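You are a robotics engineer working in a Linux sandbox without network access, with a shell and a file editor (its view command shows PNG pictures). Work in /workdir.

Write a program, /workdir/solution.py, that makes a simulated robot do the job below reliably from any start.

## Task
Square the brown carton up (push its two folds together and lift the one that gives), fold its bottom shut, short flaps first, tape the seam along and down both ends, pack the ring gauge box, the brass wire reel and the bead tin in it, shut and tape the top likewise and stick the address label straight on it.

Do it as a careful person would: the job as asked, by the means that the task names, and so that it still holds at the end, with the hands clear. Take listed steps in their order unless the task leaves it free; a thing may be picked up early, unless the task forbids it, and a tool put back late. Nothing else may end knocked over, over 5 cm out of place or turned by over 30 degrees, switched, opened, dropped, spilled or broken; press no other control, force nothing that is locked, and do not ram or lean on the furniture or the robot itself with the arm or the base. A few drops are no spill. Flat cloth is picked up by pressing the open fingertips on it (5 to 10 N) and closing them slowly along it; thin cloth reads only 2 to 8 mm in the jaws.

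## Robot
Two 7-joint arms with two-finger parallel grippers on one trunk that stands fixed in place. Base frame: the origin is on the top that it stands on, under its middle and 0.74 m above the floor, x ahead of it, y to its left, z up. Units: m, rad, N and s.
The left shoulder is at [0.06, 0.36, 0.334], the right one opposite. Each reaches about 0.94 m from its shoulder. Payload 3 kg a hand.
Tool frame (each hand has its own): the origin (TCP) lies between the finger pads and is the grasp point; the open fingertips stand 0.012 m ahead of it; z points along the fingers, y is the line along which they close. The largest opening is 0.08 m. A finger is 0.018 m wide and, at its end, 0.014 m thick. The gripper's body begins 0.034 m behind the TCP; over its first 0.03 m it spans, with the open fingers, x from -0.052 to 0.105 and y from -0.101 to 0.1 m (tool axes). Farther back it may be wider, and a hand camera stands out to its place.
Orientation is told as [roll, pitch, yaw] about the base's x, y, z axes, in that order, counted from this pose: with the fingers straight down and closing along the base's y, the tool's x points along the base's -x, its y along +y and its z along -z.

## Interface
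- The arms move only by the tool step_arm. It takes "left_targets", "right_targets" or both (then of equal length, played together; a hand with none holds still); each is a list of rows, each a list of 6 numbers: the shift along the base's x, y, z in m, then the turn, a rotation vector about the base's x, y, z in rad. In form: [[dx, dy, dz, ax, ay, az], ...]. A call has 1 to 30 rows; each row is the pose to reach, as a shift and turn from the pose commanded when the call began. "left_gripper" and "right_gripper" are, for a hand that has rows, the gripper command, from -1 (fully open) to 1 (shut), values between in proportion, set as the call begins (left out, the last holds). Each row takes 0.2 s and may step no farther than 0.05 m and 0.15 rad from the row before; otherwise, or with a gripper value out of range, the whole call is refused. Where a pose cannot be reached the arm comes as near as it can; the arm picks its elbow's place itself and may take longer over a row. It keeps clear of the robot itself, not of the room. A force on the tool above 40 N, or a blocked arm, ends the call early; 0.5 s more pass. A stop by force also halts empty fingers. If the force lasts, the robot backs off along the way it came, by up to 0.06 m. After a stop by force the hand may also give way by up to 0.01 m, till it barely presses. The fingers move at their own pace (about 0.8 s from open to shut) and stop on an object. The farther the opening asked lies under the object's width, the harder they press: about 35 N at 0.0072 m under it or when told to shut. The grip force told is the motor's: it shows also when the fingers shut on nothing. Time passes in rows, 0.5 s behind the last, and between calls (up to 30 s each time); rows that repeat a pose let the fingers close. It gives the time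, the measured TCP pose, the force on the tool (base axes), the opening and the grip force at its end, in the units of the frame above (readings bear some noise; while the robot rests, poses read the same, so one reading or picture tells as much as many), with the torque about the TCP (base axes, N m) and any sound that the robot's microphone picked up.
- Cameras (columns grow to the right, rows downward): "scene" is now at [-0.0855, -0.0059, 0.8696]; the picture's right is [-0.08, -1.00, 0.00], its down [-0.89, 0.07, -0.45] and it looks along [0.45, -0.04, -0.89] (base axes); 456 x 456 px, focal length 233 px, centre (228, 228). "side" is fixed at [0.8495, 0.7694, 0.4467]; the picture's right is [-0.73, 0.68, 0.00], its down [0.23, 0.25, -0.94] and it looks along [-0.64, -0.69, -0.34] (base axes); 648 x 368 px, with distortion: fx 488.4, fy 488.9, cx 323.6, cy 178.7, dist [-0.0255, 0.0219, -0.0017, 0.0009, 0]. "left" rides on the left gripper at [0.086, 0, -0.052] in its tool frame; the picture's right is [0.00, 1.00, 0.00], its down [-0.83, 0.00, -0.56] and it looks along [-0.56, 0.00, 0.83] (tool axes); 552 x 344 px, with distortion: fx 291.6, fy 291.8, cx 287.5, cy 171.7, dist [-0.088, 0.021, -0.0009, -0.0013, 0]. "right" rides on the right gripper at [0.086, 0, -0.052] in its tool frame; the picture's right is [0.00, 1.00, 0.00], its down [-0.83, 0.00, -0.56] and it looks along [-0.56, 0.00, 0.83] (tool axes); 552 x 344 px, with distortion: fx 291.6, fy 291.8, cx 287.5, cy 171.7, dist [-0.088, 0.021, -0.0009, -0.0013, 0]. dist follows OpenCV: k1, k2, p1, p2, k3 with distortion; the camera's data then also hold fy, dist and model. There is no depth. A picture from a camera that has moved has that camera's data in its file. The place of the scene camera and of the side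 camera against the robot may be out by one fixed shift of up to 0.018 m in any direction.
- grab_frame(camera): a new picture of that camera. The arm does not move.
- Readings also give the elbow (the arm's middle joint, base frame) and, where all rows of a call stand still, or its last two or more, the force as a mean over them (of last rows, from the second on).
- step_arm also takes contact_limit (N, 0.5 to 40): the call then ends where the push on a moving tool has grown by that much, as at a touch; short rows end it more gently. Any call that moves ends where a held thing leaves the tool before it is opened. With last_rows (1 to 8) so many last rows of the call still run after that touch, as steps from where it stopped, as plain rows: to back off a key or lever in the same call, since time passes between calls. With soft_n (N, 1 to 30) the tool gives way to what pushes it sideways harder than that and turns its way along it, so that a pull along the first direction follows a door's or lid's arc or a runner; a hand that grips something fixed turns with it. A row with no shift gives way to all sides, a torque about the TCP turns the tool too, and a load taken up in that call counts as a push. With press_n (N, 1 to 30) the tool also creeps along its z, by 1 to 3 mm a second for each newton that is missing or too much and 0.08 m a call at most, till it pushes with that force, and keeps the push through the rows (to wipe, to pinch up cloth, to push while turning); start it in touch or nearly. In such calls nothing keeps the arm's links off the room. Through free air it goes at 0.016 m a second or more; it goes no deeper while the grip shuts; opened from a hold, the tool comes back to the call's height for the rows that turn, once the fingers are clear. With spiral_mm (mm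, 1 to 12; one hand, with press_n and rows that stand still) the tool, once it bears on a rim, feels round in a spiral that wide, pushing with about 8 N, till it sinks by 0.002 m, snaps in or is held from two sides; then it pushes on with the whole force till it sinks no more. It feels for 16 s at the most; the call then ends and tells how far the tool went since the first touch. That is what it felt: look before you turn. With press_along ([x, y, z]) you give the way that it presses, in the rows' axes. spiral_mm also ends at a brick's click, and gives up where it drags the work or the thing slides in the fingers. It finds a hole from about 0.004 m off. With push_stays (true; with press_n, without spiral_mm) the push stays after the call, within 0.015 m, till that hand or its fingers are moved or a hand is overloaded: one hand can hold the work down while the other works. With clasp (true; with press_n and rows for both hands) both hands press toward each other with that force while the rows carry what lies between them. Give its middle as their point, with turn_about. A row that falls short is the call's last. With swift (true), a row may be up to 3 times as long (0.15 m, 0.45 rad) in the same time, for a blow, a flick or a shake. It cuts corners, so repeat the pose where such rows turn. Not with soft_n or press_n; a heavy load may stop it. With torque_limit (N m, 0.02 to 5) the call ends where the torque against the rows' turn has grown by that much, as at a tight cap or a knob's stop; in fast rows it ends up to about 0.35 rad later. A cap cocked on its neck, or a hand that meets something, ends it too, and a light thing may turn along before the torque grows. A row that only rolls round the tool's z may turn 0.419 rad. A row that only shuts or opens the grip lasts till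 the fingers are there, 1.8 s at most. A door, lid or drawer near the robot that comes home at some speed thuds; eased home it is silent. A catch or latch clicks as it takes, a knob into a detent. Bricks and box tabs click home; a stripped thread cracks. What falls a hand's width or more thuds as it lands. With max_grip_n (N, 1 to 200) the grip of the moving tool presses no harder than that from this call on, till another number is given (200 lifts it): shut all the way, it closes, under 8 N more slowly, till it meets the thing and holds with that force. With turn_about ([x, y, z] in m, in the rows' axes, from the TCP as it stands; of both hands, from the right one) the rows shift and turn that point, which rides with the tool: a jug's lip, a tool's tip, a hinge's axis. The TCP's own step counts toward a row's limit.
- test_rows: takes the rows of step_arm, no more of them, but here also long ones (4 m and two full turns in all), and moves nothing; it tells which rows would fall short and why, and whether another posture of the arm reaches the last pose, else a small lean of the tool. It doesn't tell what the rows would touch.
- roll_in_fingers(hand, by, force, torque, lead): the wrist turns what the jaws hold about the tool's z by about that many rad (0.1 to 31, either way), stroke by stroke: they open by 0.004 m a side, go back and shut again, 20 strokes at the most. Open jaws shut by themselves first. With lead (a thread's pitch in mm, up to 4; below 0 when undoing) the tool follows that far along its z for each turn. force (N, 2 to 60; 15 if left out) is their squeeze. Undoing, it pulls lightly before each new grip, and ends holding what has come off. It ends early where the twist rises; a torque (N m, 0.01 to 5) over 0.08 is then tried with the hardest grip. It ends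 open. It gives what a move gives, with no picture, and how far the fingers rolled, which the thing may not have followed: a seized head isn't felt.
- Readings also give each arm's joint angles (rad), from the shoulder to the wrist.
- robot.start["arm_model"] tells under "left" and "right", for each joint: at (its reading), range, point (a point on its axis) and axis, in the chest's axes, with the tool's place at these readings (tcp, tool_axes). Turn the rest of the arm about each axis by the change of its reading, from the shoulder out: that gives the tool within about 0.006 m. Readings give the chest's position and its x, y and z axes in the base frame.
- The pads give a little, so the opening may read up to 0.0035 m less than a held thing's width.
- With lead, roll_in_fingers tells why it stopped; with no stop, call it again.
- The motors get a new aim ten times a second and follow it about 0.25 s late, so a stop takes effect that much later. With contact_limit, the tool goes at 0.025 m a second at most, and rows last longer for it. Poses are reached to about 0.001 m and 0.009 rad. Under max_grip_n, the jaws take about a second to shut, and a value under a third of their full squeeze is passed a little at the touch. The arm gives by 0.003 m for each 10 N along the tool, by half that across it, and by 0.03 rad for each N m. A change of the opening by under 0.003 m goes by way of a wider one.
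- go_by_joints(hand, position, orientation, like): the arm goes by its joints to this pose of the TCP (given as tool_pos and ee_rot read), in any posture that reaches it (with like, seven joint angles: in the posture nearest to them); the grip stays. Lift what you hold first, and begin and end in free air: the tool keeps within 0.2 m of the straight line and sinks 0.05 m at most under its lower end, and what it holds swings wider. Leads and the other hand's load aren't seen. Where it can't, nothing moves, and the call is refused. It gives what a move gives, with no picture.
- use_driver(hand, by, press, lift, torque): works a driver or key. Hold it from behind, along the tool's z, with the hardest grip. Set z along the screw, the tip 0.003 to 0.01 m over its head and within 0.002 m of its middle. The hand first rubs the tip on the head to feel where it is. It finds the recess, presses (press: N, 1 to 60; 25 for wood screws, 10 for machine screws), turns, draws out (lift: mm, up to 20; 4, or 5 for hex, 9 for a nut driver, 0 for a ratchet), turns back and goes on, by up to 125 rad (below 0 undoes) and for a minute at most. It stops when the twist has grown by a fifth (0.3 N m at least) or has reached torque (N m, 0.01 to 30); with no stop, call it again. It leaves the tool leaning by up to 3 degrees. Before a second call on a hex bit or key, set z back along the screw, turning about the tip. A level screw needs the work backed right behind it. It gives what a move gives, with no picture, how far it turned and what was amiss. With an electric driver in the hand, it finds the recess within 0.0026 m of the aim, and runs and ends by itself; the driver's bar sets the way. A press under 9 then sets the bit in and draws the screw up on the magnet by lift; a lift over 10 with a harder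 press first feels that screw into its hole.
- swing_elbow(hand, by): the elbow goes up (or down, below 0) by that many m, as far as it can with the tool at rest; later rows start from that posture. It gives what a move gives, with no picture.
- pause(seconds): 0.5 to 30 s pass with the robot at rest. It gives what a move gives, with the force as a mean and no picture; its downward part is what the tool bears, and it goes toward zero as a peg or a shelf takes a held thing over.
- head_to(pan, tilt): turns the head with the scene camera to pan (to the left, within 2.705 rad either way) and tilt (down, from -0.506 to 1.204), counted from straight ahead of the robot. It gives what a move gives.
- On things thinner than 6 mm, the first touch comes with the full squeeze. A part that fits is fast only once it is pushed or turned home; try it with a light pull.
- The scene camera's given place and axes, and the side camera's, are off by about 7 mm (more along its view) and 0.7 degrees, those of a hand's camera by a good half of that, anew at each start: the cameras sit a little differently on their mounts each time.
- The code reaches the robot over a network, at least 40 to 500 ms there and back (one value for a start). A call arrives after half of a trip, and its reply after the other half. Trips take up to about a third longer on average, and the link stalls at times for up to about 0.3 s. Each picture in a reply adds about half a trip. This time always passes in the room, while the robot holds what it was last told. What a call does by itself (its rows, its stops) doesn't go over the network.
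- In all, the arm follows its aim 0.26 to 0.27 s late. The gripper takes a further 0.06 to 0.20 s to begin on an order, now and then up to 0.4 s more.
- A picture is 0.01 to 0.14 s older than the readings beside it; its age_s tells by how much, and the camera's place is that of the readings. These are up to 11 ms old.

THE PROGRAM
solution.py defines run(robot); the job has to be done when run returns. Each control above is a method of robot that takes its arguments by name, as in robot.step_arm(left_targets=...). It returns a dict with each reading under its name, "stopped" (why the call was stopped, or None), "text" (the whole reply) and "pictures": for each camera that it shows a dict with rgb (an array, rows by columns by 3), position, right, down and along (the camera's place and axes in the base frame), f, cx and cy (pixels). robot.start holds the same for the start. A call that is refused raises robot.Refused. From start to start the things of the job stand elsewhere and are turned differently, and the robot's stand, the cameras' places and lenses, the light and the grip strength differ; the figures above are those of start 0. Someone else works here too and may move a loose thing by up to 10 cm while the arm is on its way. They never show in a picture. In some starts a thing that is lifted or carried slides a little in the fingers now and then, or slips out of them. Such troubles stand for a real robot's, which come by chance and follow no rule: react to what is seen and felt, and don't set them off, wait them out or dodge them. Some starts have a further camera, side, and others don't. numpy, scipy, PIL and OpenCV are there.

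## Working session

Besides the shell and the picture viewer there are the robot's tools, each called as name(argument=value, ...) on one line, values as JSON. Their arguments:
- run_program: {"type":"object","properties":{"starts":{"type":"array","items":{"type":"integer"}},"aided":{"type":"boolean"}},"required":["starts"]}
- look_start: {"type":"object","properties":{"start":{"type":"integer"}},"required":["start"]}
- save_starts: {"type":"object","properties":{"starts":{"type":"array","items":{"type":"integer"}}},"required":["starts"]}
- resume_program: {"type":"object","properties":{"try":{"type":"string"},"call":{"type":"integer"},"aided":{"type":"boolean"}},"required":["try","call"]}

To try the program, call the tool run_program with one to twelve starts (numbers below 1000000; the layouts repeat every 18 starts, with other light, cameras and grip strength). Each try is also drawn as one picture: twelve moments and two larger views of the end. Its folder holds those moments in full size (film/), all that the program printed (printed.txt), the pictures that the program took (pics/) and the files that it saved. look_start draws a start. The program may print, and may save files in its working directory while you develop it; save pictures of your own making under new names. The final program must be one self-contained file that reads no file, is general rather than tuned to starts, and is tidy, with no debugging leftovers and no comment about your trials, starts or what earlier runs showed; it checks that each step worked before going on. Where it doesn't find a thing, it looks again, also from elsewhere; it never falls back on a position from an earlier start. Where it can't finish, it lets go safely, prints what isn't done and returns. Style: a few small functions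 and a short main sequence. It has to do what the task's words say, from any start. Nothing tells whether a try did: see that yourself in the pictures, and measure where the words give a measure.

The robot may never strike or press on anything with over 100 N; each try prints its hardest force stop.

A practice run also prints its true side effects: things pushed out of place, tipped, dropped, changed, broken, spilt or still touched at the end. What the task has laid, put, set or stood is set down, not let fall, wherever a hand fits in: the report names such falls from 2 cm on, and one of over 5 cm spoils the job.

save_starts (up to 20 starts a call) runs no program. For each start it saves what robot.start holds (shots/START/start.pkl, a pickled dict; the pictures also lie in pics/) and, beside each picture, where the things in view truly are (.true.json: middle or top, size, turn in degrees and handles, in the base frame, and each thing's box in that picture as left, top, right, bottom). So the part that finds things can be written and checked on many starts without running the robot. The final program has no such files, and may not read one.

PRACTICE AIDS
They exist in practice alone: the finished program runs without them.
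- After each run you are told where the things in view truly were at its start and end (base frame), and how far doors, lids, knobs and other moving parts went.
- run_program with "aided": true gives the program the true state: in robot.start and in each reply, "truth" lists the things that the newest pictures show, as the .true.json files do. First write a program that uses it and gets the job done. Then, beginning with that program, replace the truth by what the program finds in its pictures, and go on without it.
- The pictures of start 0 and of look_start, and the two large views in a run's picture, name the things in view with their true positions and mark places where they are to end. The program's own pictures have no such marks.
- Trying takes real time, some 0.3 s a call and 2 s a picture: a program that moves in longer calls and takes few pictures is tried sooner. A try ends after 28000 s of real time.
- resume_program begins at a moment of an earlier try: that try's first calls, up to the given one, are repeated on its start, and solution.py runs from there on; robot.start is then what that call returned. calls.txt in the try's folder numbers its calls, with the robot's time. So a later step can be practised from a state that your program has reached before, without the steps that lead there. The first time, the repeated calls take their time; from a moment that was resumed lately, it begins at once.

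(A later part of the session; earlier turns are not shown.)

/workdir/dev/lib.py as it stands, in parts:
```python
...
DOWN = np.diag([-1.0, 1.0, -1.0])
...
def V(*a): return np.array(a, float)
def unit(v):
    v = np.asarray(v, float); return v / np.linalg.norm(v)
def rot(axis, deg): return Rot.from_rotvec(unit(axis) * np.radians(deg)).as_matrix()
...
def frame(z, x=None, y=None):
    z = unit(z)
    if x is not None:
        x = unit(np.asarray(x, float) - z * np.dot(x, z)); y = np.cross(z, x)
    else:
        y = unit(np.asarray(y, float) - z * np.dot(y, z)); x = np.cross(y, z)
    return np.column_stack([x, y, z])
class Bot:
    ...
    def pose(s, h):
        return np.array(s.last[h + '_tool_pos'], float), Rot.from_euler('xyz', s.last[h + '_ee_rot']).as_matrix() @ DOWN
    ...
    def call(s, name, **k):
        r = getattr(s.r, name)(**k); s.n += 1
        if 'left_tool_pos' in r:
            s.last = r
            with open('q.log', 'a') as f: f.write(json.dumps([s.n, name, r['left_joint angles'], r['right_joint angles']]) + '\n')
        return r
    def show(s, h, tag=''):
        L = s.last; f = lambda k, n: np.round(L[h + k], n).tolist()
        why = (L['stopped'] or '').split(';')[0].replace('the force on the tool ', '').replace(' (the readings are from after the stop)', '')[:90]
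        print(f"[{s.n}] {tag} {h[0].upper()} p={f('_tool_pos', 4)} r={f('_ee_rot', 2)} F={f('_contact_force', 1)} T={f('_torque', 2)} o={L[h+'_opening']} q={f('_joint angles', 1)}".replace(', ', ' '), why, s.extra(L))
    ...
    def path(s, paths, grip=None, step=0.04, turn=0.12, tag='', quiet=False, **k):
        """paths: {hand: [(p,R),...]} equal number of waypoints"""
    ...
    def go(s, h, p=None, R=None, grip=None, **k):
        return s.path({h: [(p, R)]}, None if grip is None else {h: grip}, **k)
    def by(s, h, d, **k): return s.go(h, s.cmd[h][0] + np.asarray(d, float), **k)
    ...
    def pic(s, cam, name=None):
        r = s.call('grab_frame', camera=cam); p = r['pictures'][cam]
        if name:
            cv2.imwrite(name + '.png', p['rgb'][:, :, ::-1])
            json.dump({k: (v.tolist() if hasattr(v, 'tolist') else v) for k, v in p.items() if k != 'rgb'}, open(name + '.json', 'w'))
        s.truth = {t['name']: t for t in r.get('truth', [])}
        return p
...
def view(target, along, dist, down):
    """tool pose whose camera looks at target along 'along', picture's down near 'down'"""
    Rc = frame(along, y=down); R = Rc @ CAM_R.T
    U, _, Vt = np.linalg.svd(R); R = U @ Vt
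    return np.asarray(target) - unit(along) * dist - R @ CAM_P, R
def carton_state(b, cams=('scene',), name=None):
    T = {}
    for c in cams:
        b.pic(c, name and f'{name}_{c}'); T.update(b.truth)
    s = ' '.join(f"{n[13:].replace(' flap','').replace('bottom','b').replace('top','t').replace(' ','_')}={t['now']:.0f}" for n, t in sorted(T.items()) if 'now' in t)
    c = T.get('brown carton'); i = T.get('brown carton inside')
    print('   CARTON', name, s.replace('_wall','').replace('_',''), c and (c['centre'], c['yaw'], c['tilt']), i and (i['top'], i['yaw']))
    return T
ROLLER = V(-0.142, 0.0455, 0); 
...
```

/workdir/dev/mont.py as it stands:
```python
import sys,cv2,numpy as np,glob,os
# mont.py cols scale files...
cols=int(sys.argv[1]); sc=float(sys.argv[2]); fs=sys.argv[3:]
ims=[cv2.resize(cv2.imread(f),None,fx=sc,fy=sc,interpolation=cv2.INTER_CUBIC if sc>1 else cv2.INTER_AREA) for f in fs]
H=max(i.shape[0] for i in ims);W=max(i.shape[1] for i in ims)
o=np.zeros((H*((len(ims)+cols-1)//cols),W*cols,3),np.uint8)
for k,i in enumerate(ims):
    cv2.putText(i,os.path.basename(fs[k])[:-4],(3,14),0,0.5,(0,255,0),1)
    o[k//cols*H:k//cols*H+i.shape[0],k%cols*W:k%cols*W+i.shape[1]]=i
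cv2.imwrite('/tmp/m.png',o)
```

```bash
cd /workdir; cat >> dev/lib.py <<'E'
def gun_truth(b, cam='side', name=None):
    b.pic(cam, name); t = b.truth.get('red tape gun')
    if t:
        p, R = b.pose('left')
        print('   GUN', t['centre'], t['yaw'], t['tilt'], 'centre in tool', R.T @ (np.array(t['centre']) - p), 'handle in tool', R.T @ (np.array(t['handles'][0]) - p), {k: v for k, v in t.items() if k not in ('name', 'centre', 'yaw', 'tilt', 'handles', 'size', 'foot_top_z')})
    new = [t for n, t in b.truth.items() if 'tape' in n and n != 'red tape gun']
    if new: print('   TAPE', new)
    return t
class Gun:
    """tool pose in gun frame"""
    def __init__(s, grip_u=0.06, tilt=15): s.p = V(grip_u, 0.017, 0) - ROLLER; s.R = rot(Y, tilt) @ DOWN
    def tool(s, roller, u, w):
        u = unit(u); w = unit(w); G = np.column_stack([u, np.cross(w, u), w]); return np.asarray(roller) + G @ s.p, G @ s.R
    def at(s, roller, lean, w=X):
        return s.tool(roller, rot(w, lean) @ Z, w)
    def roller(s, p, R): return p - R @ s.R.T @ s.p
E
cat > solution.py <<'E'
import sys; sys.path.insert(0,'/workdir/dev')
from lib import *
def run(robot):
    b=Bot(robot); g=Gun(0.06,15)
    b.path({'left':[(V(0.42,0.6,0.25),rot(Y,15)@DOWN)],'right':[(V(0.35,-0.1,0.25),None)]},grip={'right':0.06},quiet=True)
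    t=gun_truth(b,'scene') or gun_truth(b,'side') or gun_truth(b,'left')
    u=-rot(Z,t['yaw'])@X; G=np.column_stack([u,np.cross(Z,u),Z]); r0=np.array(t['centre'])+G@ROLLER
    p,R=g.tool(r0,u,Z)
    b.path({'left':[(p+V(0.03,0,0.1),R),(p,R)]})
    b.path({'left':[(p,R)]*4},grip={'left':0}); print(b.last['left_grasp_force'])
    b.by('left',V(0,0,0.04),step=0.02); b.call('pause',seconds=1); b.show('left','held'); gun_truth(b)
    b.path({'left':[(p+V(0.05,0,0.15),None),(V(0.5,0.45,0.3),None)]}); gun_truth(b)
    b.go('left',*g.at(V(0.32,0.33,0.12),15)); b.call('pause',seconds=1); b.show('left','up'); gun_truth(b,name='up')
    p,R=view(V(0.32,0.33,0.13),V(0.2,1,0),0.2,V(0,0,1)); b.go('right',p,R); b.pic('right','blade0')
    b.go('left',*g.at(V(0.32,0.33,0.12),55)); b.pic('right','blade1'); gun_truth(b)
    b.go('left',*g.at(V(0.31,0.33,0.06),15))
    b.path({'right':[(V(0.3,0.05,0.15),DOWN),(V(0.22,0.075,0.06),DOWN),(V(0.22,0.075,0.025),DOWN)]})
    b.by('right',V(0,0,-0.01),step=0.001,contact_limit=4)
    b.path({'right':[(None,None)]*5},press_n=12,push_stays=True)
    b.go('left',*g.at(V(0.31,0.33,0.035),15))
    b.by('left',V(0,0,-0.02),step=0.001,contact_limit=4); print('roller',g.roller(*b.pose('left')))
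    b.by('left',V(0,0,-0.001)); gun_truth(b,name='t0')
    for i in range(4):
        b.by('left',V(0,-0.03,0),step=0.005)
    gun_truth(b,name='t1')
    b.by('left',V(0,0,0.02),step=0.005); gun_truth(b,name='t2')
E
```

```text
(no output)
```

run_program(starts=[7], aided=true)

```text
start 7: the program ran to its end; ended at 61 s after 33 calls; force stops 2, the hardest at 58 N; side effects: kit carton left is still touched; kit gun is still touched; picture: runs/009_start7/film.png
truly, at the start (base frame, m): brown carton middle [0.254, 0.135, 0.002], turned 90.0 degrees; ring gauge box middle [0.279, -0.278, 0.019], turned -148.0 degrees; brown carton inside top [0.299, 0.135, 0.079], turned 90.0 degrees; brass wire reel middle [0.27, -0.184, 0.017], turned -148.0 degrees; bead tin middle [0.197, -0.229, 0.018], turned -148.0 degrees; address label middle [0.08, -0.13, 0.075], turned 90.0 degrees; brown carton front bottom flap middle [0.343, 0.135, 0.002], turned to 0.0 degrees (shut 90.0, open 0.0); brown carton left bottom flap middle [0.339, 0.105, 0.008], turned to 0.0 degrees (shut 90.0, open 0.0); brown carton back bottom flap middle [0.343, 0.285, 0.011], turned to 0.0 degrees (shut 90.0, open 0.0); brown carton left wall middle [0.254, 0.105, 0.008], turned to 2.0 degrees (shut 90.0, open 0.0)
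truly, at the end (base frame, m): brown carton middle [0.254, 0.136, 0.002], turned 90.0 degrees; ring gauge box middle [0.279, -0.278, 0.019], turned -148.0 degrees; brown carton inside top [0.299, 0.136, 0.079], turned 90.0 degrees; brass wire reel middle [0.27, -0.184, 0.017], turned -148.0 degrees; bead tin middle [0.197, -0.229, 0.018], turned -148.0 degrees; address label middle [0.08, -0.13, 0.075], turned 90.0 degrees; brown carton left wall middle [0.254, 0.106, 0.008], turned to 2.0 degrees (shut 90.0, open 0.0); brown carton left top flap middle [0.169, 0.106, 0.008], turned to -0.1 degrees (shut 90.0, open 0.0); red tape gun middle [0.309, 0.219, 0.193], turned 93.0 degrees; brown carton front top flap middle [0.165, 0.136, 0.002], turned to 0.3 degrees (shut 90.0, open 0.0); brown carton left bottom flap middle [0.339, 0.106, 0.008], turned to 0.0 degrees (shut 90.0, open 0.0); brown carton front bottom flap middle [0.343, 0.136, 0.002], turned to 0.0 degrees (shut 90.0, open 0.0); brown carton back wall middle [0.254, 0.286, 0.011], turned to 178.0 degrees (shut 90.0, open 0.0); brown carton back top flap middle [0.166, 0.286, 0.011], turned to 0.0 degrees (shut 90.0, open 0.0); brown carton back bottom flap middle [0.343, 0.286, 0.011], turned to 0.5 degrees (shut 90.0, open 0.0); label feeder middle [0.054, -0.13, 0.038], turned 90.0 degrees
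truly, parts that move: brown carton front bottom flap turns from 90 (shut) to 0 (open) degrees: 0 at the start, 0 to 0 on the way, 0 at the end; brown carton left bottom flap turns from 90 (shut) to 0 (open) degrees: 0 at the start, 0 to 0 on the way, 0 at the end; brown carton back bottom flap turns from 90 (shut) to 0 (open) degrees: 0 at the start, 0 to 0.5 on the way, 0.5 at the end; brown carton left wall turns from 90 (shut) to 0 (open) degrees: 2 at the start, 2 to 2 on the way, 2 at the end; brown carton left top flap turns from 90 (shut) to 0 (open) degrees: 0 at the start, -0.1 to 0 on the way, -0.1 at the end; brown carton front top flap turns from 90 (shut) to 0 (open) degrees: 0 at the start, 0 to 0.3 on the way, 0.3 at the end; brown carton back wall turns from 90 (shut) to 0 (open) degrees: 178 at the start, 178 to 178 on the way, 178 at the end; brown carton back top flap turns from 90 (shut) to 0 (open) degrees: 0 at the start, 0 to 0 on the way, 0 at the end
.2819] r=[-1.25 -0.78 -1.96] F=[-0.1 -0.8 -4.2] T=[-0.28 0.02 -0.07] o=0.022 q=[0.3 0.2 0.0 2.2 0.2 2.1 -2.2] stopped in row 6 (right hand): passed its limit at 58 N (hand on the other arm) 
   GUN [0.32, 0.269, 0.25] 90.0 89 centre in tool [ 0.0577 -0.018   0.0157] handle in tool [-0.0329 -0.0012 -0.0098] {}
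[19]  L p=[0.3103 0.3065 0.2622] r=[-0.83 -1.2 -2.35] F=[0.3 0.9 -3.7] T=[-0.14 0.0 -0.02] o=0.022 q=[0.2 0.1 -0.0 2.3 0.1 2.0 -2.8]  
[20]  R p=[0.2254 0.0648 0.0229] r=[-0.01 -0.06 -0.06] F=[0.4 -1.8 5.9] T=[0.2 0.05 0.0] o=0.0598 q=[-0.9 -0.7 2.3 2.4 1.1 0.5 0.5] stopped in row 19 (right hand): passed its limit at 40 N 
[21]  R p=[0.2251 0.0648 0.0227] r=[-0.0 -0.05 -0.06] F=[0.5 -1.0 2.6] T=[0.08 0.04 0.0] o=0.06 q=[-0.9 -0.7 2.3 2.4 1.1 0.5 0.5] stopped in row 4 (right hand): changed by as much as was asked 
[22]  R p=[0.225 0.0651 0.0222] r=[-0.0 -0.06 -0.06] F=[-0.4 -3.6 11.6] T=[0.34 0.07 0.06] o=0.0595 q=[-0.9 -0.7 2.3 2.4 1.1 0.5 0.5]  
[23]  L p=[0.3102 0.3065 0.238] r=[-0.82 -1.2 -2.36] F=[0.1 0.1 -4.2] T=[-0.14 -0.01 0.01] o=0.022 q=[0.2 0.2 -0.0 2.3 0.1 2.0 -2.8]  
[24]  L p=[0.3101 0.306 0.2272] r=[-0.82 -1.2 -2.36] F=[-0.1 -0.3 -3.6] T=[-0.14 -0.04 -0.03] o=0.022 q=[0.2 0.2 -0.0 2.3 0.1 1.9 -2.8] stopped in row 13 (left hand): changed by as much as was asked 
roller [0.3092 0.3317 0.0248]
[25]  L p=[0.31 0.3059 0.227] r=[-0.82 -1.2 -2.36] F=[0.7 -0.1 -1.9] T=[-0.17 -0.02 0.0] o=0.022 q=[0.2 0.2 -0.0 2.3 0.1 1.9 -2.8]  
   GUN [0.31, 0.338, 0.174] 93.0 91 centre in tool [ 0.0576 -0.0169  0.0154] handle in tool [-0.0328 -0.0002 -0.0097] {}
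[27]  L p=[0.3104 0.2765 0.2267] r=[-0.83 -1.2 -2.36] F=[-0.8 -0.7 4.7] T=[-0.03 -0.08 -0.01] o=0.022 q=[0.2 0.2 0.0 2.3 0.1 1.9 -2.8]  
[28]  L p=[0.3102 0.2469 0.2265] r=[-0.84 -1.19 -2.34] F=[-0.1 0.5 4.3] T=[0.18 -0.05 0.01] o=0.022 q=[0.2 0.2 0.0 2.3 0.2 1.9 -2.7]  
[29]  L p=[0.3101 0.2169 0.2267] r=[-0.84 -1.19 -2.34] F=[0.4 0.8 4.2] T=[0.2 -0.07 0.0] o=0.022 q=[0.3 0.2 0.1 2.3 0.2 1.9 -2.7]  
[30]  L p=[0.3102 0.1862 0.2264] r=[-0.84 -1.19 -2.35] F=[1.0 0.7 3.1] T=[0.22 -0.07 0.0] o=0.022 q=[0.3 0.3 0.1 2.2 0.3 1.9 -2.6]  
   GUN [0.31, 0.219, 0.174] 92.0 91 centre in tool [ 0.0573 -0.0172  0.0156] handle in tool [-0.0325 -0.0001 -0.0095] {}
[32]  L p=[0.3092 0.1863 0.2454] r=[-0.82 -1.2 -2.36] F=[0.1 -0.5 -3.6] T=[-0.15 0.0 -0.03] o=0.022 q=[0.3 0.2 0.1 2.2 0.3 2.0 -2.6]  
   GUN [0.309, 0.219, 0.193] 93.0 91 centre in tool [ 0.0571 -0.0177  0.0155] handle in tool [-0.0326  0.0004 -0.0095] {}
```

```bash
cd /workdir/runs/009_start7; head -16 printed.txt | cut -c1-210; ls *.json; python3 ../../dev/mont.py 2 1 blade0.png t1.png t2.png film/11*.png
```

```text
   GUN [0.214, 0.54, 0.029] -170.0 0 centre in tool [ 0.1425 -0.0598  0.2671] handle in tool [ 0.0565 -0.027   0.2441] {}
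[3]  L p=[0.2692 0.5674 0.0291] r=[0.0 0.26 0.18] F=[0.9 -1.1 -0.4] T=[0.01 0.0 0.01] o=0.0802 q=[-0.3 0.2 -0.4 2.9 -0.2 0.3 -0.4]  
[4]  L p=[0.2691 0.5673 0.029] r=[0.0 0.26 0.18] F=[-0.9 -0.7 1.7] T=[-0.07 -0.22 0.02] o=0.022 q=[-0.3 0.2 -0.4 2.9 -0.2 0.3 -0.4]  
38.0
[5]  L p=[0.2696 0.5672 0.0691] r=[0.0 0.25 0.18] F=[-0.6 -0.3 -4.4] T=[0.17 -0.32 0.02] o=0.022 q=[-0.3 0.0 -0.5 2.9 -0.3 0.4 -0.3]  
[6] held L p=[0.2698 0.5672 0.0689] r=[0.0 0.26 0.18] F=[-0.9 -0.3 -3.8] T=[0.16 -0.33 0.01] o=0.022 q=[-0.3 0.0 -0.5 2.9 -0.3 0.5 -0.3]  
   GUN [0.214, 0.54, 0.069] -170.0 0 centre in tool [ 0.0577 -0.017   0.0153] handle in tool [-0.0325 -0.0001 -0.0088] {}
[8]  L p=[0.4997 0.4496 0.3001] r=[0.0 0.26 0.18] F=[0.0 -1.0 -4.2] T=[0.15 -0.35 0.01] o=0.022 q=[-0.0 -0.1 -0.2 2.2 -0.0 1.3 -0.0]  
   GUN [0.444, 0.422, 0.301] -170.0 1 centre in tool [ 0.0579 -0.0175  0.0145] handle in tool [-0.0335  0.0004 -0.0099] {}
[11]  L p=[0.3206 0.3046 0.3229] r=[-0.81 -1.2 -2.37] F=[-0.4 -0.2 -2.6] T=[-0.16 -0.03 0.02] o=0.022 q=[0.2 0.0 -0.0 2.2 0.1 2.2 -2.8]  
[12] up L p=[0.3208 0.3047 0.3229] r=[-0.81 -1.2 -2.37] F=[0.2 0.0 -4.1] T=[-0.19 0.0 -0.01] o=0.022 q=[0.2 0.1 -0.0 2.2 0.1 2.2 -2.8]  
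   GUN [0.32, 0.337, 0.27] 92.0 91 centre in tool [ 0.0573 -0.0174  0.0161] handle in tool [-0.033  -0.0002 -0.009 ] {}
[14]  R p=[0.2988 0.2237 0.1705] r=[-0.0 -0.97 1.38] F=[-0.2 -0.3 -0.4] T=[-0.02 -0.01 -0.04] o=0.0601 q=[-0.8 -0.8 2.0 2.2 2.5 0.7 -2.0]  
[16]  L p=[0.3204 0.2153 0.2819] r=[-1.25 -0.78 -1.96] F=[-0.1 -0.8 -4.2] T=[-0.28 0.02 -0.07] o=0.022 q=[0.3 0.2 0.0 2.2 0.2 2.1 -2.2] stopped in row 6 (right hand): passed its limit at 58 N (hand on the other
   GUN [0.32, 0.269, 0.25] 90.0 89 centre in tool [ 0.0577 -0.018   0.0157] handle in tool [-0.0329 -0.0012 -0.0098] {}
[19]  L p=[0.3103 0.3065 0.2622] r=[-0.83 -1.2 -2.35] F=[0.3 0.9 -3.7] T=[-0.14 0.0 -0.02] o=0.022 q=[0.2 0.1 -0.0 2.3 0.1 2.0 -2.8]  
blade0.json
blade1.json
t0.json
t1.json
t2.json
up.json
```

View /tmp/m.png

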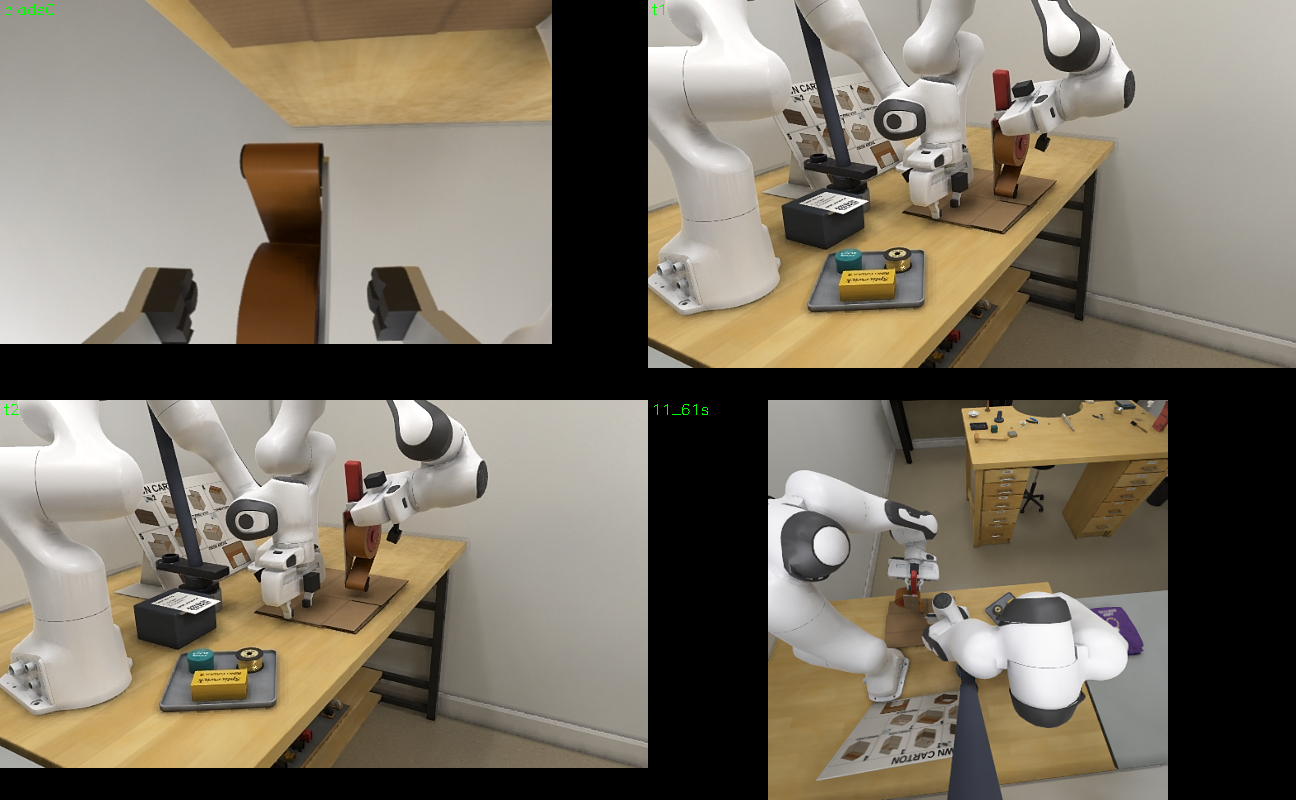

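```bash
cd /workdir
cat > solution.py <<'E'
import sys; sys.path.insert(0,'/workdir/dev')
from lib import *
def run(robot):
    b=Bot(robot); g=Gun(0.06,15)
    for lean,y,f in ((-25,0.30,0.003),(-38,0.28,0.002),(45,0.35,0.004)):
        b.go('left',*g.at(V(0.28,y,0.05),lean),quiet=True)
        b.by('left',V(0,0,-0.015),quiet=True)
        b.by('left',V(0,0,-0.02),step=0.001,contact_limit=4); print('roller',g.roller(*b.pose('left')))
        b.by('left',V(0,0,-f)); b.call('pause',seconds=3)
        b.by('left',V(0,-0.03,0),step=0.005);b.by('left',V(0,-0.03,0),step=0.005)
        b.by('left',V(0,0,0.03),step=0.005); gun_truth(b,name=f't{lean}')
E
```

```text
(no output)
```

resume_program(try="009_start7", call=33, aided=true)

```text
start 7: the program ran to its end; ended at 122 s after 27 calls; force stops 2, the hardest at 58 N; side effects: kit carton left is still touched; kit gun is still touched; picture: runs/010_start7/film.png
truly, at the start (base frame, m): brown carton middle [0.254, 0.135, 0.002], turned 90.0 degrees; ring gauge box middle [0.279, -0.278, 0.019], turned -148.0 degrees; brown carton inside top [0.299, 0.135, 0.079], turned 90.0 degrees; brass wire reel middle [0.27, -0.184, 0.017], turned -148.0 degrees; bead tin middle [0.197, -0.229, 0.018], turned -148.0 degrees; address label middle [0.08, -0.13, 0.075], turned 90.0 degrees; brown carton front bottom flap middle [0.343, 0.135, 0.002], turned to 0.0 degrees (shut 90.0, open 0.0); brown carton left bottom flap middle [0.339, 0.105, 0.008], turned to 0.0 degrees (shut 90.0, open 0.0); brown carton back bottom flap middle [0.343, 0.285, 0.011], turned to 0.0 degrees (shut 90.0, open 0.0); brown carton left wall middle [0.254, 0.105, 0.008], turned to 2.0 degrees (shut 90.0, open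 0.0)
truly, at the end (base frame, m): brown carton middle [0.254, 0.136, 0.002], turned 90.0 degrees; ring gauge box middle [0.279, -0.278, 0.019], turned -148.0 degrees; brown carton inside top [0.299, 0.136, 0.079], turned 90.0 degrees; brass wire reel middle [0.27, -0.184, 0.017], turned -148.0 degrees; bead tin middle [0.197, -0.229, 0.018], turned -148.0 degrees; address label middle [0.08, -0.13, 0.075], turned 90.0 degrees; brown carton left wall middle [0.254, 0.106, 0.008], turned to 2.0 degrees (shut 90.0, open 0.0); brown carton left top flap middle [0.169, 0.106, 0.008], turned to -0.1 degrees (shut 90.0, open 0.0); red tape gun middle [0.282, 0.22, 0.184], turned 86.0 degrees; brown carton front top flap middle [0.165, 0.136, 0.002], turned to 0.3 degrees (shut 90.0, open 0.0); brown carton left bottom flap middle [0.339, 0.106, 0.008], turned to 0.0 degrees (shut 90.0, open 0.0); brown carton front bottom flap middle [0.343, 0.136, 0.002], turned to 0.1 degrees (shut 90.0, open 0.0); brown carton back wall middle [0.255, 0.286, 0.011], turned to 178.0 degrees (shut 90.0, open 0.0); brown carton back top flap middle [0.166, 0.286, 0.011], turned to 0.0 degrees (shut 90.0, open 0.0); brown carton back bottom flap middle [0.343, 0.286, 0.011], turned to 0.4 degrees (shut 90.0, open 0.0); label feeder middle [0.054, -0.13, 0.038], turned 90.0 degrees
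truly, parts that move: brown carton front bottom flap turns from 90 (shut) to 0 (open) degrees: 0 at the start, 0 to 0.1 on the way, 0.1 at the end; brown carton left bottom flap turns from 90 (shut) to 0 (open) degrees: 0 at the start, 0 to 0 on the way, 0 at the end; brown carton back bottom flap turns from 90 (shut) to 0 (open) degrees: 0 at the start, 0 to 0.5 on the way, 0.4 at the end; brown carton left wall turns from 90 (shut) to 0 (open) degrees: 2 at the start, 2 to 2 on the way, 2 at the end; brown carton left top flap turns from 90 (shut) to 0 (open) degrees: 0 at the start, -0.1 to 0 on the way, -0.1 at the end; brown carton front top flap turns from 90 (shut) to 0 (open) degrees: 0 at the start, 0 to 0.3 on the way, 0.3 at the end; brown carton back wall turns from 90 (shut) to 0 (open) degrees: 178 at the start, 178 to 178 on the way, 178 at the end; brown carton back top flap turns from 90 (shut) to 0 (open) degrees: 0 at the start, 0 to 0 on the way, 0 at the end
d 
roller [0.2817 0.2983 0.0217]
[4]  L p=[0.2814 0.4108 0.1898] r=[1.08 -1.04 2.12] F=[0.3 1.0 3.4] T=[-0.69 -0.04 -0.02] o=0.0217 q=[-0.1 0.2 -0.1 2.4 -0.0 1.8 -3.7]  
[6]  L p=[0.2819 0.3815 0.1895] r=[1.08 -1.04 2.12] F=[-1.0 -0.2 4.0] T=[-0.78 -0.09 -0.04] o=0.0217 q=[-0.0 0.2 -0.1 2.4 0.0 1.8 -3.6]  
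[7]  L p=[0.2819 0.351 0.1894] r=[1.08 -1.04 2.12] F=[-0.6 -0.1 3.8] T=[-0.77 -0.03 -0.02] o=0.0217 q=[-0.0 0.2 -0.0 2.4 0.1 1.8 -3.6]  
[8]  L p=[0.2807 0.3508 0.2185] r=[1.06 -1.07 2.14] F=[0.1 -0.7 -4.0] T=[0.09 0.03 0.01] o=0.0217 q=[-0.0 0.1 -0.0 2.4 0.1 1.9 -3.5]  
   GUN [0.281, 0.341, 0.157] -91.0 90 centre in tool [ 0.0579 -0.0169  0.0154] handle in tool [-0.0333  0.0003 -0.0093] {}
[12]  L p=[0.2802 0.4271 0.1615] r=[1.25 -0.86 1.98] F=[0.1 0.0 -3.5] T=[-0.11 0.0 -0.01] o=0.0217 q=[-1.0 0.5 0.7 2.4 -0.2 1.8 -3.6] stopped in row 18 (left hand): changed by as much as was asked 
roller [0.2806 0.2793 0.0209]
[13]  L p=[0.2802 0.4269 0.1605] r=[1.26 -0.85 1.97] F=[0.1 0.4 1.2] T=[-0.65 0.04 -0.04] o=0.0217 q=[-1.0 0.5 0.7 2.4 -0.2 1.8 -3.6]  
[15]  L p=[0.2803 0.3972 0.1603] r=[1.25 -0.85 1.98] F=[-0.4 0.9 1.9] T=[-0.69 -0.04 -0.01] o=0.0217 q=[-1.0 0.5 0.8 2.4 -0.2 1.8 -3.6]  
[16]  L p=[0.28 0.367 0.1601] r=[1.26 -0.85 1.98] F=[0.3 0.2 1.3] T=[-0.69 -0.05 -0.02] o=0.0217 q=[-1.0 0.5 0.8 2.4 -0.1 1.8 -3.5]  
[17]  L p=[0.2795 0.3671 0.1897] r=[1.24 -0.88 1.99] F=[0.2 0.2 -4.4] T=[0.14 -0.01 0.01] o=0.0217 q=[-1.0 0.4 0.9 2.4 -0.1 1.8 -3.6]  
   GUN [0.279, 0.345, 0.132] -91.0 90 centre in tool [ 0.0571 -0.0174  0.0159] handle in tool [-0.0331 -0.0001 -0.0094] {}
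[21]  L p=[0.2791 0.228 0.1842] r=[-1.33 -0.73 -1.92] F=[-0.6 -0.5 -2.6] T=[-0.13 -0.03 -0.01] o=0.0217 q=[-0.4 0.5 0.8 2.3 0.1 1.8 -2.0] stopped in row 17 (left hand): changed by as much as was asked 
roller [0.2792 0.3549 0.0245]
[22]  L p=[0.2789 0.2279 0.1819] r=[-1.34 -0.71 -1.92] F=[-0.4 -1.5 3.6] T=[0.51 0.06 -0.01] o=0.0217 q=[-0.4 0.5 0.8 2.3 0.0 1.8 -2.0]  
[24]  L p=[0.2795 0.198 0.1812] r=[-1.34 -0.71 -1.92] F=[0.5 0.9 2.8] T=[0.67 0.05 -0.02] o=0.0217 q=[-0.4 0.5 0.8 2.3 0.1 1.8 -1.9]  
[25]  L p=[0.279 0.168 0.1814] r=[-1.34 -0.71 -1.92] F=[-0.4 1.1 2.7] T=[0.58 -0.01 -0.04] o=0.0217 q=[-0.3 0.5 0.8 2.2 0.1 1.8 -1.9]  
[26]  L p=[0.2797 0.1683 0.2096] r=[-1.32 -0.74 -1.93] F=[-0.4 0.3 -4.1] T=[-0.31 -0.03 -0.03] o=0.0217 q=[-0.3 0.5 0.8 2.3 0.2 1.9 -1.9]  
   GUN [0.282, 0.22, 0.184] 86.0 88 centre in tool [ 0.0537 -0.0176  0.012 ] handle in tool [-0.0388  0.     -0.0076] {}
```

```bash
cd /workdir; (head -2 runs/010_start7/calls.txt; tail -2 runs/010_start7/calls.txt; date)
cat > solution.py <<'E'
import sys; sys.path.insert(0,'/workdir/dev')
from lib import *
def run(robot):
    b=Bot(robot)
    RL=rot(Y,30)@DOWN; RR=frame(V(0,0,-1),x=V(0,-1,0))
    b.path({'left':[(V(0.45,0.45,0.25),RL)]*3,'right':[(V(0.35,0.0,0.2),RR),(V(0.254,0.17,0.15),None),(V(0.254,0.17,0.03),None)]},grip={'left':0.0,'right':0.06},quiet=True)
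    b.by('right',V(0,0,-0.012),step=0.001,contact_limit=4)
    b.path({'right':[(None,None)]*5+[(b.cmd['right'][0]+V(0.04,-0.04,0),None)]},step=0.01,press_n=8)
    b.by('right',V(0,0,0.04),grip=0,quiet=True)
    T=carton_state(b,('side','scene'),'a'); c=T['brown carton inside']['top']; A=V(c[0]-0.045,c[1]-0.105,0)
    b.path({'left':[(A+V(0.01,0.385,0.15),None),(A+V(0.01,0.385,0.03),None)],'right':[(A+V(0,-0.025,0.08),None),(A+V(0,-0.025,0.03),None)]},grip={'left':0.002,'right':0.002},quiet=True)
    b.path({'left':[(A+V(0.01,0.385,0.0165),None),(A+V(0.01,0.375,0.0165),None)],'right':[(A+V(0,-0.025,0.0135),None),(A+V(0,-0.009,0.0135),None)]},step=0.005)
    b.path({'left':[(None,None)]*8,'right':[(None,None)]*8},clasp=True,press_n=20)
    p0=b.cmd['left'][0].copy()
    def arc(th):
        t=np.radians(th); back=min(0,-0.004/np.sin(t)+(0.056 if th<90 else 0.092)/np.tan(t)-0.044)
        return p0+V(0,0.15*(np.cos(t)-1)+0.004*np.sin(t)-back,0.15*np.sin(t)-0.005-np.interp(th,[35,80],[0,0.012]))
    b.path({'left':[(arc(th),None) for th in (4,6,8,10,12,14)],'right':[(None,None)]*6},clasp=True,press_n=20)
    b.path({'left':[(b.cmd['left'][0]+arc(th)-arc(14),None) for th in (16,18,20,22,24,26)],'right':[(None,None)]*6},clasp=True,press_n=10)
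    carton_state(b,('side',),'b26'); print(arc(26))
    for ths in ((30,35,40,45,50),(55,60,65,70),(75,80,85,90),(93,96,99)):
        b.path({'left':[(arc(th),None) for th in ths],'right':[(None,None)]*len(ths)},step=0.006)
        carton_state(b,('side',),f'b{ths[-1]}')
    b.path({'left':[(b.cmd['left'][0]+V(0,0.07,0),None)],'right':[(b.cmd['right'][0]+V(0,-0.01,0),None)]},step=0.01)
    b.path({'left':[(b.cmd['left'][0]+V(0.05,0.04,0.1),None)],'right':[(b.cmd['right'][0]+V(0.05,-0.04,0.2),None)]},quiet=True)
    carton_state(b,('side','scene'),'c'); b.call('pause',seconds=20);carton_state(b,('side',))
E
```

```text
1 3.4 s step_arm
2 3.7 s grab_frame
59 121.4 s step_arm
60 121.9 s grab_frame
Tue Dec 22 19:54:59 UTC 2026
```

run_program(starts=[7], aided=true)

```text
start 7: the program ran to its end; ended at 64 s after 26 calls; force stops 2, the hardest at 42 N; side effects: none; picture: runs/011_start7/film.png
truly, at the start (base frame, m): brown carton middle [0.254, 0.135, 0.002], turned 90.0 degrees; ring gauge box middle [0.279, -0.278, 0.019], turned -148.0 degrees; brown carton inside top [0.299, 0.135, 0.079], turned 90.0 degrees; brass wire reel middle [0.27, -0.184, 0.017], turned -148.0 degrees; bead tin middle [0.197, -0.229, 0.018], turned -148.0 degrees; address label middle [0.08, -0.13, 0.075], turned 90.0 degrees; brown carton front bottom flap middle [0.343, 0.135, 0.002], turned to 0.0 degrees (shut 90.0, open 0.0); brown carton left bottom flap middle [0.339, 0.105, 0.008], turned to 0.0 degrees (shut 90.0, open 0.0); brown carton back bottom flap middle [0.343, 0.285, 0.011], turned to 0.0 degrees (shut 90.0, open 0.0); brown carton left wall middle [0.254, 0.105, 0.008], turned to 2.0 degrees (shut 90.0, open 0.0)
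truly, at the end (base frame, m): brown carton middle [0.29, 0.083, 0.002], turned 90.0 degrees; ring gauge box middle [0.279, -0.278, 0.019], turned -148.0 degrees; brown carton inside top [0.335, 0.083, 0.079], turned 90.0 degrees; brass wire reel middle [0.27, -0.184, 0.017], turned -148.0 degrees; bead tin middle [0.197, -0.229, 0.018], turned -148.0 degrees; address label middle [0.08, -0.13, 0.075], turned 90.0 degrees; brown carton left bottom flap middle [0.375, 0.045, 0.039], turned to 0.0 degrees (shut 90.0, open 0.0); brown carton left wall middle [0.29, 0.045, 0.039], turned to 26.2 degrees (shut 90.0, open 0.0); brown carton back bottom flap middle [0.379, 0.218, 0.072], turned to 0.0 degrees (shut 90.0, open 0.0); brown carton back wall middle [0.29, 0.218, 0.072], turned to 153.8 degrees (shut 90.0, open 0.0); brown carton right bottom flap middle [0.375, 0.256, 0.035], turned to -0.0 degrees (shut 90.0, open 0.0); brown carton left top flap middle [0.205, 0.045, 0.039], turned to 0.0 degrees (shut 90.0, open 0.0); brown carton back top flap middle [0.201, 0.218, 0.072], turned to 0.0 degrees (shut 90.0, open 0.0); brown carton front bottom flap middle [0.379, 0.083, 0.002], turned to 0.1 degrees (shut 90.0, open 0.0); brown carton right top flap middle [0.206, 0.257, 0.035], turned to -0.0 degrees (shut 90.0, open 0.0); picking tray middle [0.255, -0.24, 0.006], turned -148.0 degrees
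truly, parts that move: brown carton front bottom flap turns from 90 (shut) to 0 (open) degrees: 0 at the start, 0 to 0.1 on the way, 0.1 at the end; brown carton left bottom flap turns from 90 (shut) to 0 (open) degrees: 0 at the start, 0 to 0 on the way, 0 at the end; brown carton back bottom flap turns from 90 (shut) to 0 (open) degrees: 0 at the start, 0 to 0 on the way, 0 at the end; brown carton left wall turns from 90 (shut) to 0 (open) degrees: 2 at the start, 2 to 75.7 on the way, 26.2 at the end; brown carton front top flap turns from 90 (shut) to 0 (open) degrees: 0 at the start, 0 to 0.1 on the way, 0.1 at the end; brown carton left top flap turns from 90 (shut) to 0 (open) degrees: 0 at the start, 0 to 0 on the way, 0 at the end; brown carton back wall turns from 90 (shut) to 0 (open) degrees: 178 at the start, 104.4 to 178 on the way, 153.8 at the end; brown carton back top flap turns from 90 (shut) to 0 (open) degrees: 0 at the start, 0 to 0 on the way, 0 at the end
.6 0.4 0.2 2.6 -0.6 0.2 -0.2]  
   CARTON b26 backb=0 backt=0 back=154 frontb=0 frontt=0 leftb=0 leftt=0 left=26 rightb=-0 ([0.29, 0.094, 0.002], 89.0, 0) None
[0.2992 0.3475 0.0769]
[13]  L p=[0.2997 0.3138 0.1236] r=[0.0 0.53 -0.0] F=[-1.2 9.5 8.6] T=[0.01 0.06 -0.07] o=0.0006 q=[0.1 -0.2 0.0 2.9 0.1 1.0 0.1]  
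[13]  R p=[0.2915 -0.0213 0.0123] r=[0.0 0.0 1.57] F=[-0.9 -9.1 3.0] T=[-0.02 -0.04 0.01] o=0.002 q=[0.6 0.4 0.2 2.6 -0.6 0.2 -0.2]  
   CARTON b50 backb=0 backt=0 back=131 frontb=0 frontt=0 leftb=0 leftt=0 left=49 rightb=-0 right=49 ([0.29, 0.094, 0.002], 89.0, 0) None
[15]  L p=[0.2993 0.2961 0.1428] r=[0.01 0.52 -0.0] F=[-0.2 14.3 0.7] T=[0.13 0.01 -0.07] o=0.0003 q=[0.1 -0.2 0.1 2.8 0.1 1.0 0.1]  
[15]  R p=[0.2921 -0.0229 0.0149] r=[0.0 -0.04 1.57] F=[-1.5 -18.5 10.2] T=[1.37 -0.07 0.03] o=0.002 q=[0.6 0.4 0.2 2.6 -0.6 0.1 -0.2]  
   CARTON b70 backb=0 backt=0 back=123 frontb=0 frontt=0 leftb=0 leftt=0 left=57 rightb=-0 right=57 ([0.29, 0.098, 0.004], 89.0, 1) None
[17]  L p=[0.2995 0.276 0.1515] r=[0.01 0.53 -0.0] F=[-0.3 8.4 2.4] T=[0.03 0.05 -0.06] o=0.0011 q=[0.2 -0.2 0.1 2.8 0.2 1.1 0.1] stopped in row 8 (right hand): passed its limit at 42 N 
[17]  R p=[0.2923 -0.0289 0.0191] r=[-0.0 -0.09 1.56] F=[-0.5 -9.3 6.2] T=[0.76 -0.03 0.03] o=0.002 q=[0.6 0.4 0.2 2.7 -0.6 0.0 -0.2] stopped in row 8 (right hand): passed its limit at 42 N 
   CARTON b90 backb=0 backt=0 back=111 frontb=0 frontt=0 leftb=0 leftt=0 left=69 rightb=-0 right=69 ([0.291, 0.101, 0.002], 90.0, 0) None
[19]  L p=[0.3002 0.2569 0.1521] r=[0.01 0.53 -0.0] F=[-1.6 20.4 17.2] T=[-0.16 -0.15 0.13] o=0.0 q=[0.2 -0.2 0.1 2.8 0.2 1.1 0.2]  
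[19]  R p=[0.2921 -0.034 0.0198] r=[-0.0 -0.11 1.56] F=[-2.8 -26.9 9.1] T=[1.82 -0.08 0.07] o=0.002 q=[0.6 0.4 0.2 2.7 -0.6 -0.0 -0.2]  
   CARTON b99 backb=0 backt=0 back=104 frontb=0 frontt=0 leftb=0 leftt=0 left=76 rightb=-0 right=76 ([0.291, 0.101, 0.002], 89.0, 0) None
[21]  L p=[0.2988 0.3232 0.1468] r=[0.01 0.53 -0.0] F=[0.2 -0.2 0.1] T=[-0.01 0.0 0.02] o=0.0019 q=[0.1 -0.2 0.0 2.9 0.1 1.1 0.1]  
[21]  R p=[0.2925 -0.0372 0.0168] r=[-0.0 -0.07 1.56] F=[-0.2 0.6 0.1] T=[0.01 -0.04 0.0] o=0.002 q=[0.6 0.4 0.2 2.7 -0.6 0.0 -0.2]  
   CARTON c backb=0 backt=0 back=154 frontb=0 frontt=0 leftb=0 leftt=0 left=26 rightb=-0 rightt=-0 ([0.29, 0.083, 0.002], 90.0, 0) ([0.335, 0.083, 0.079], 90.0)
   CARTON None backb=0 backt=0 back=154 frontb=0 leftb=0 leftt=0 left=26 rightb=-0 rightt=-0 ([0.29, 0.083, 0.002], 90.0, 0) ([0.335, 0.083, 0.079], 90.0)
```

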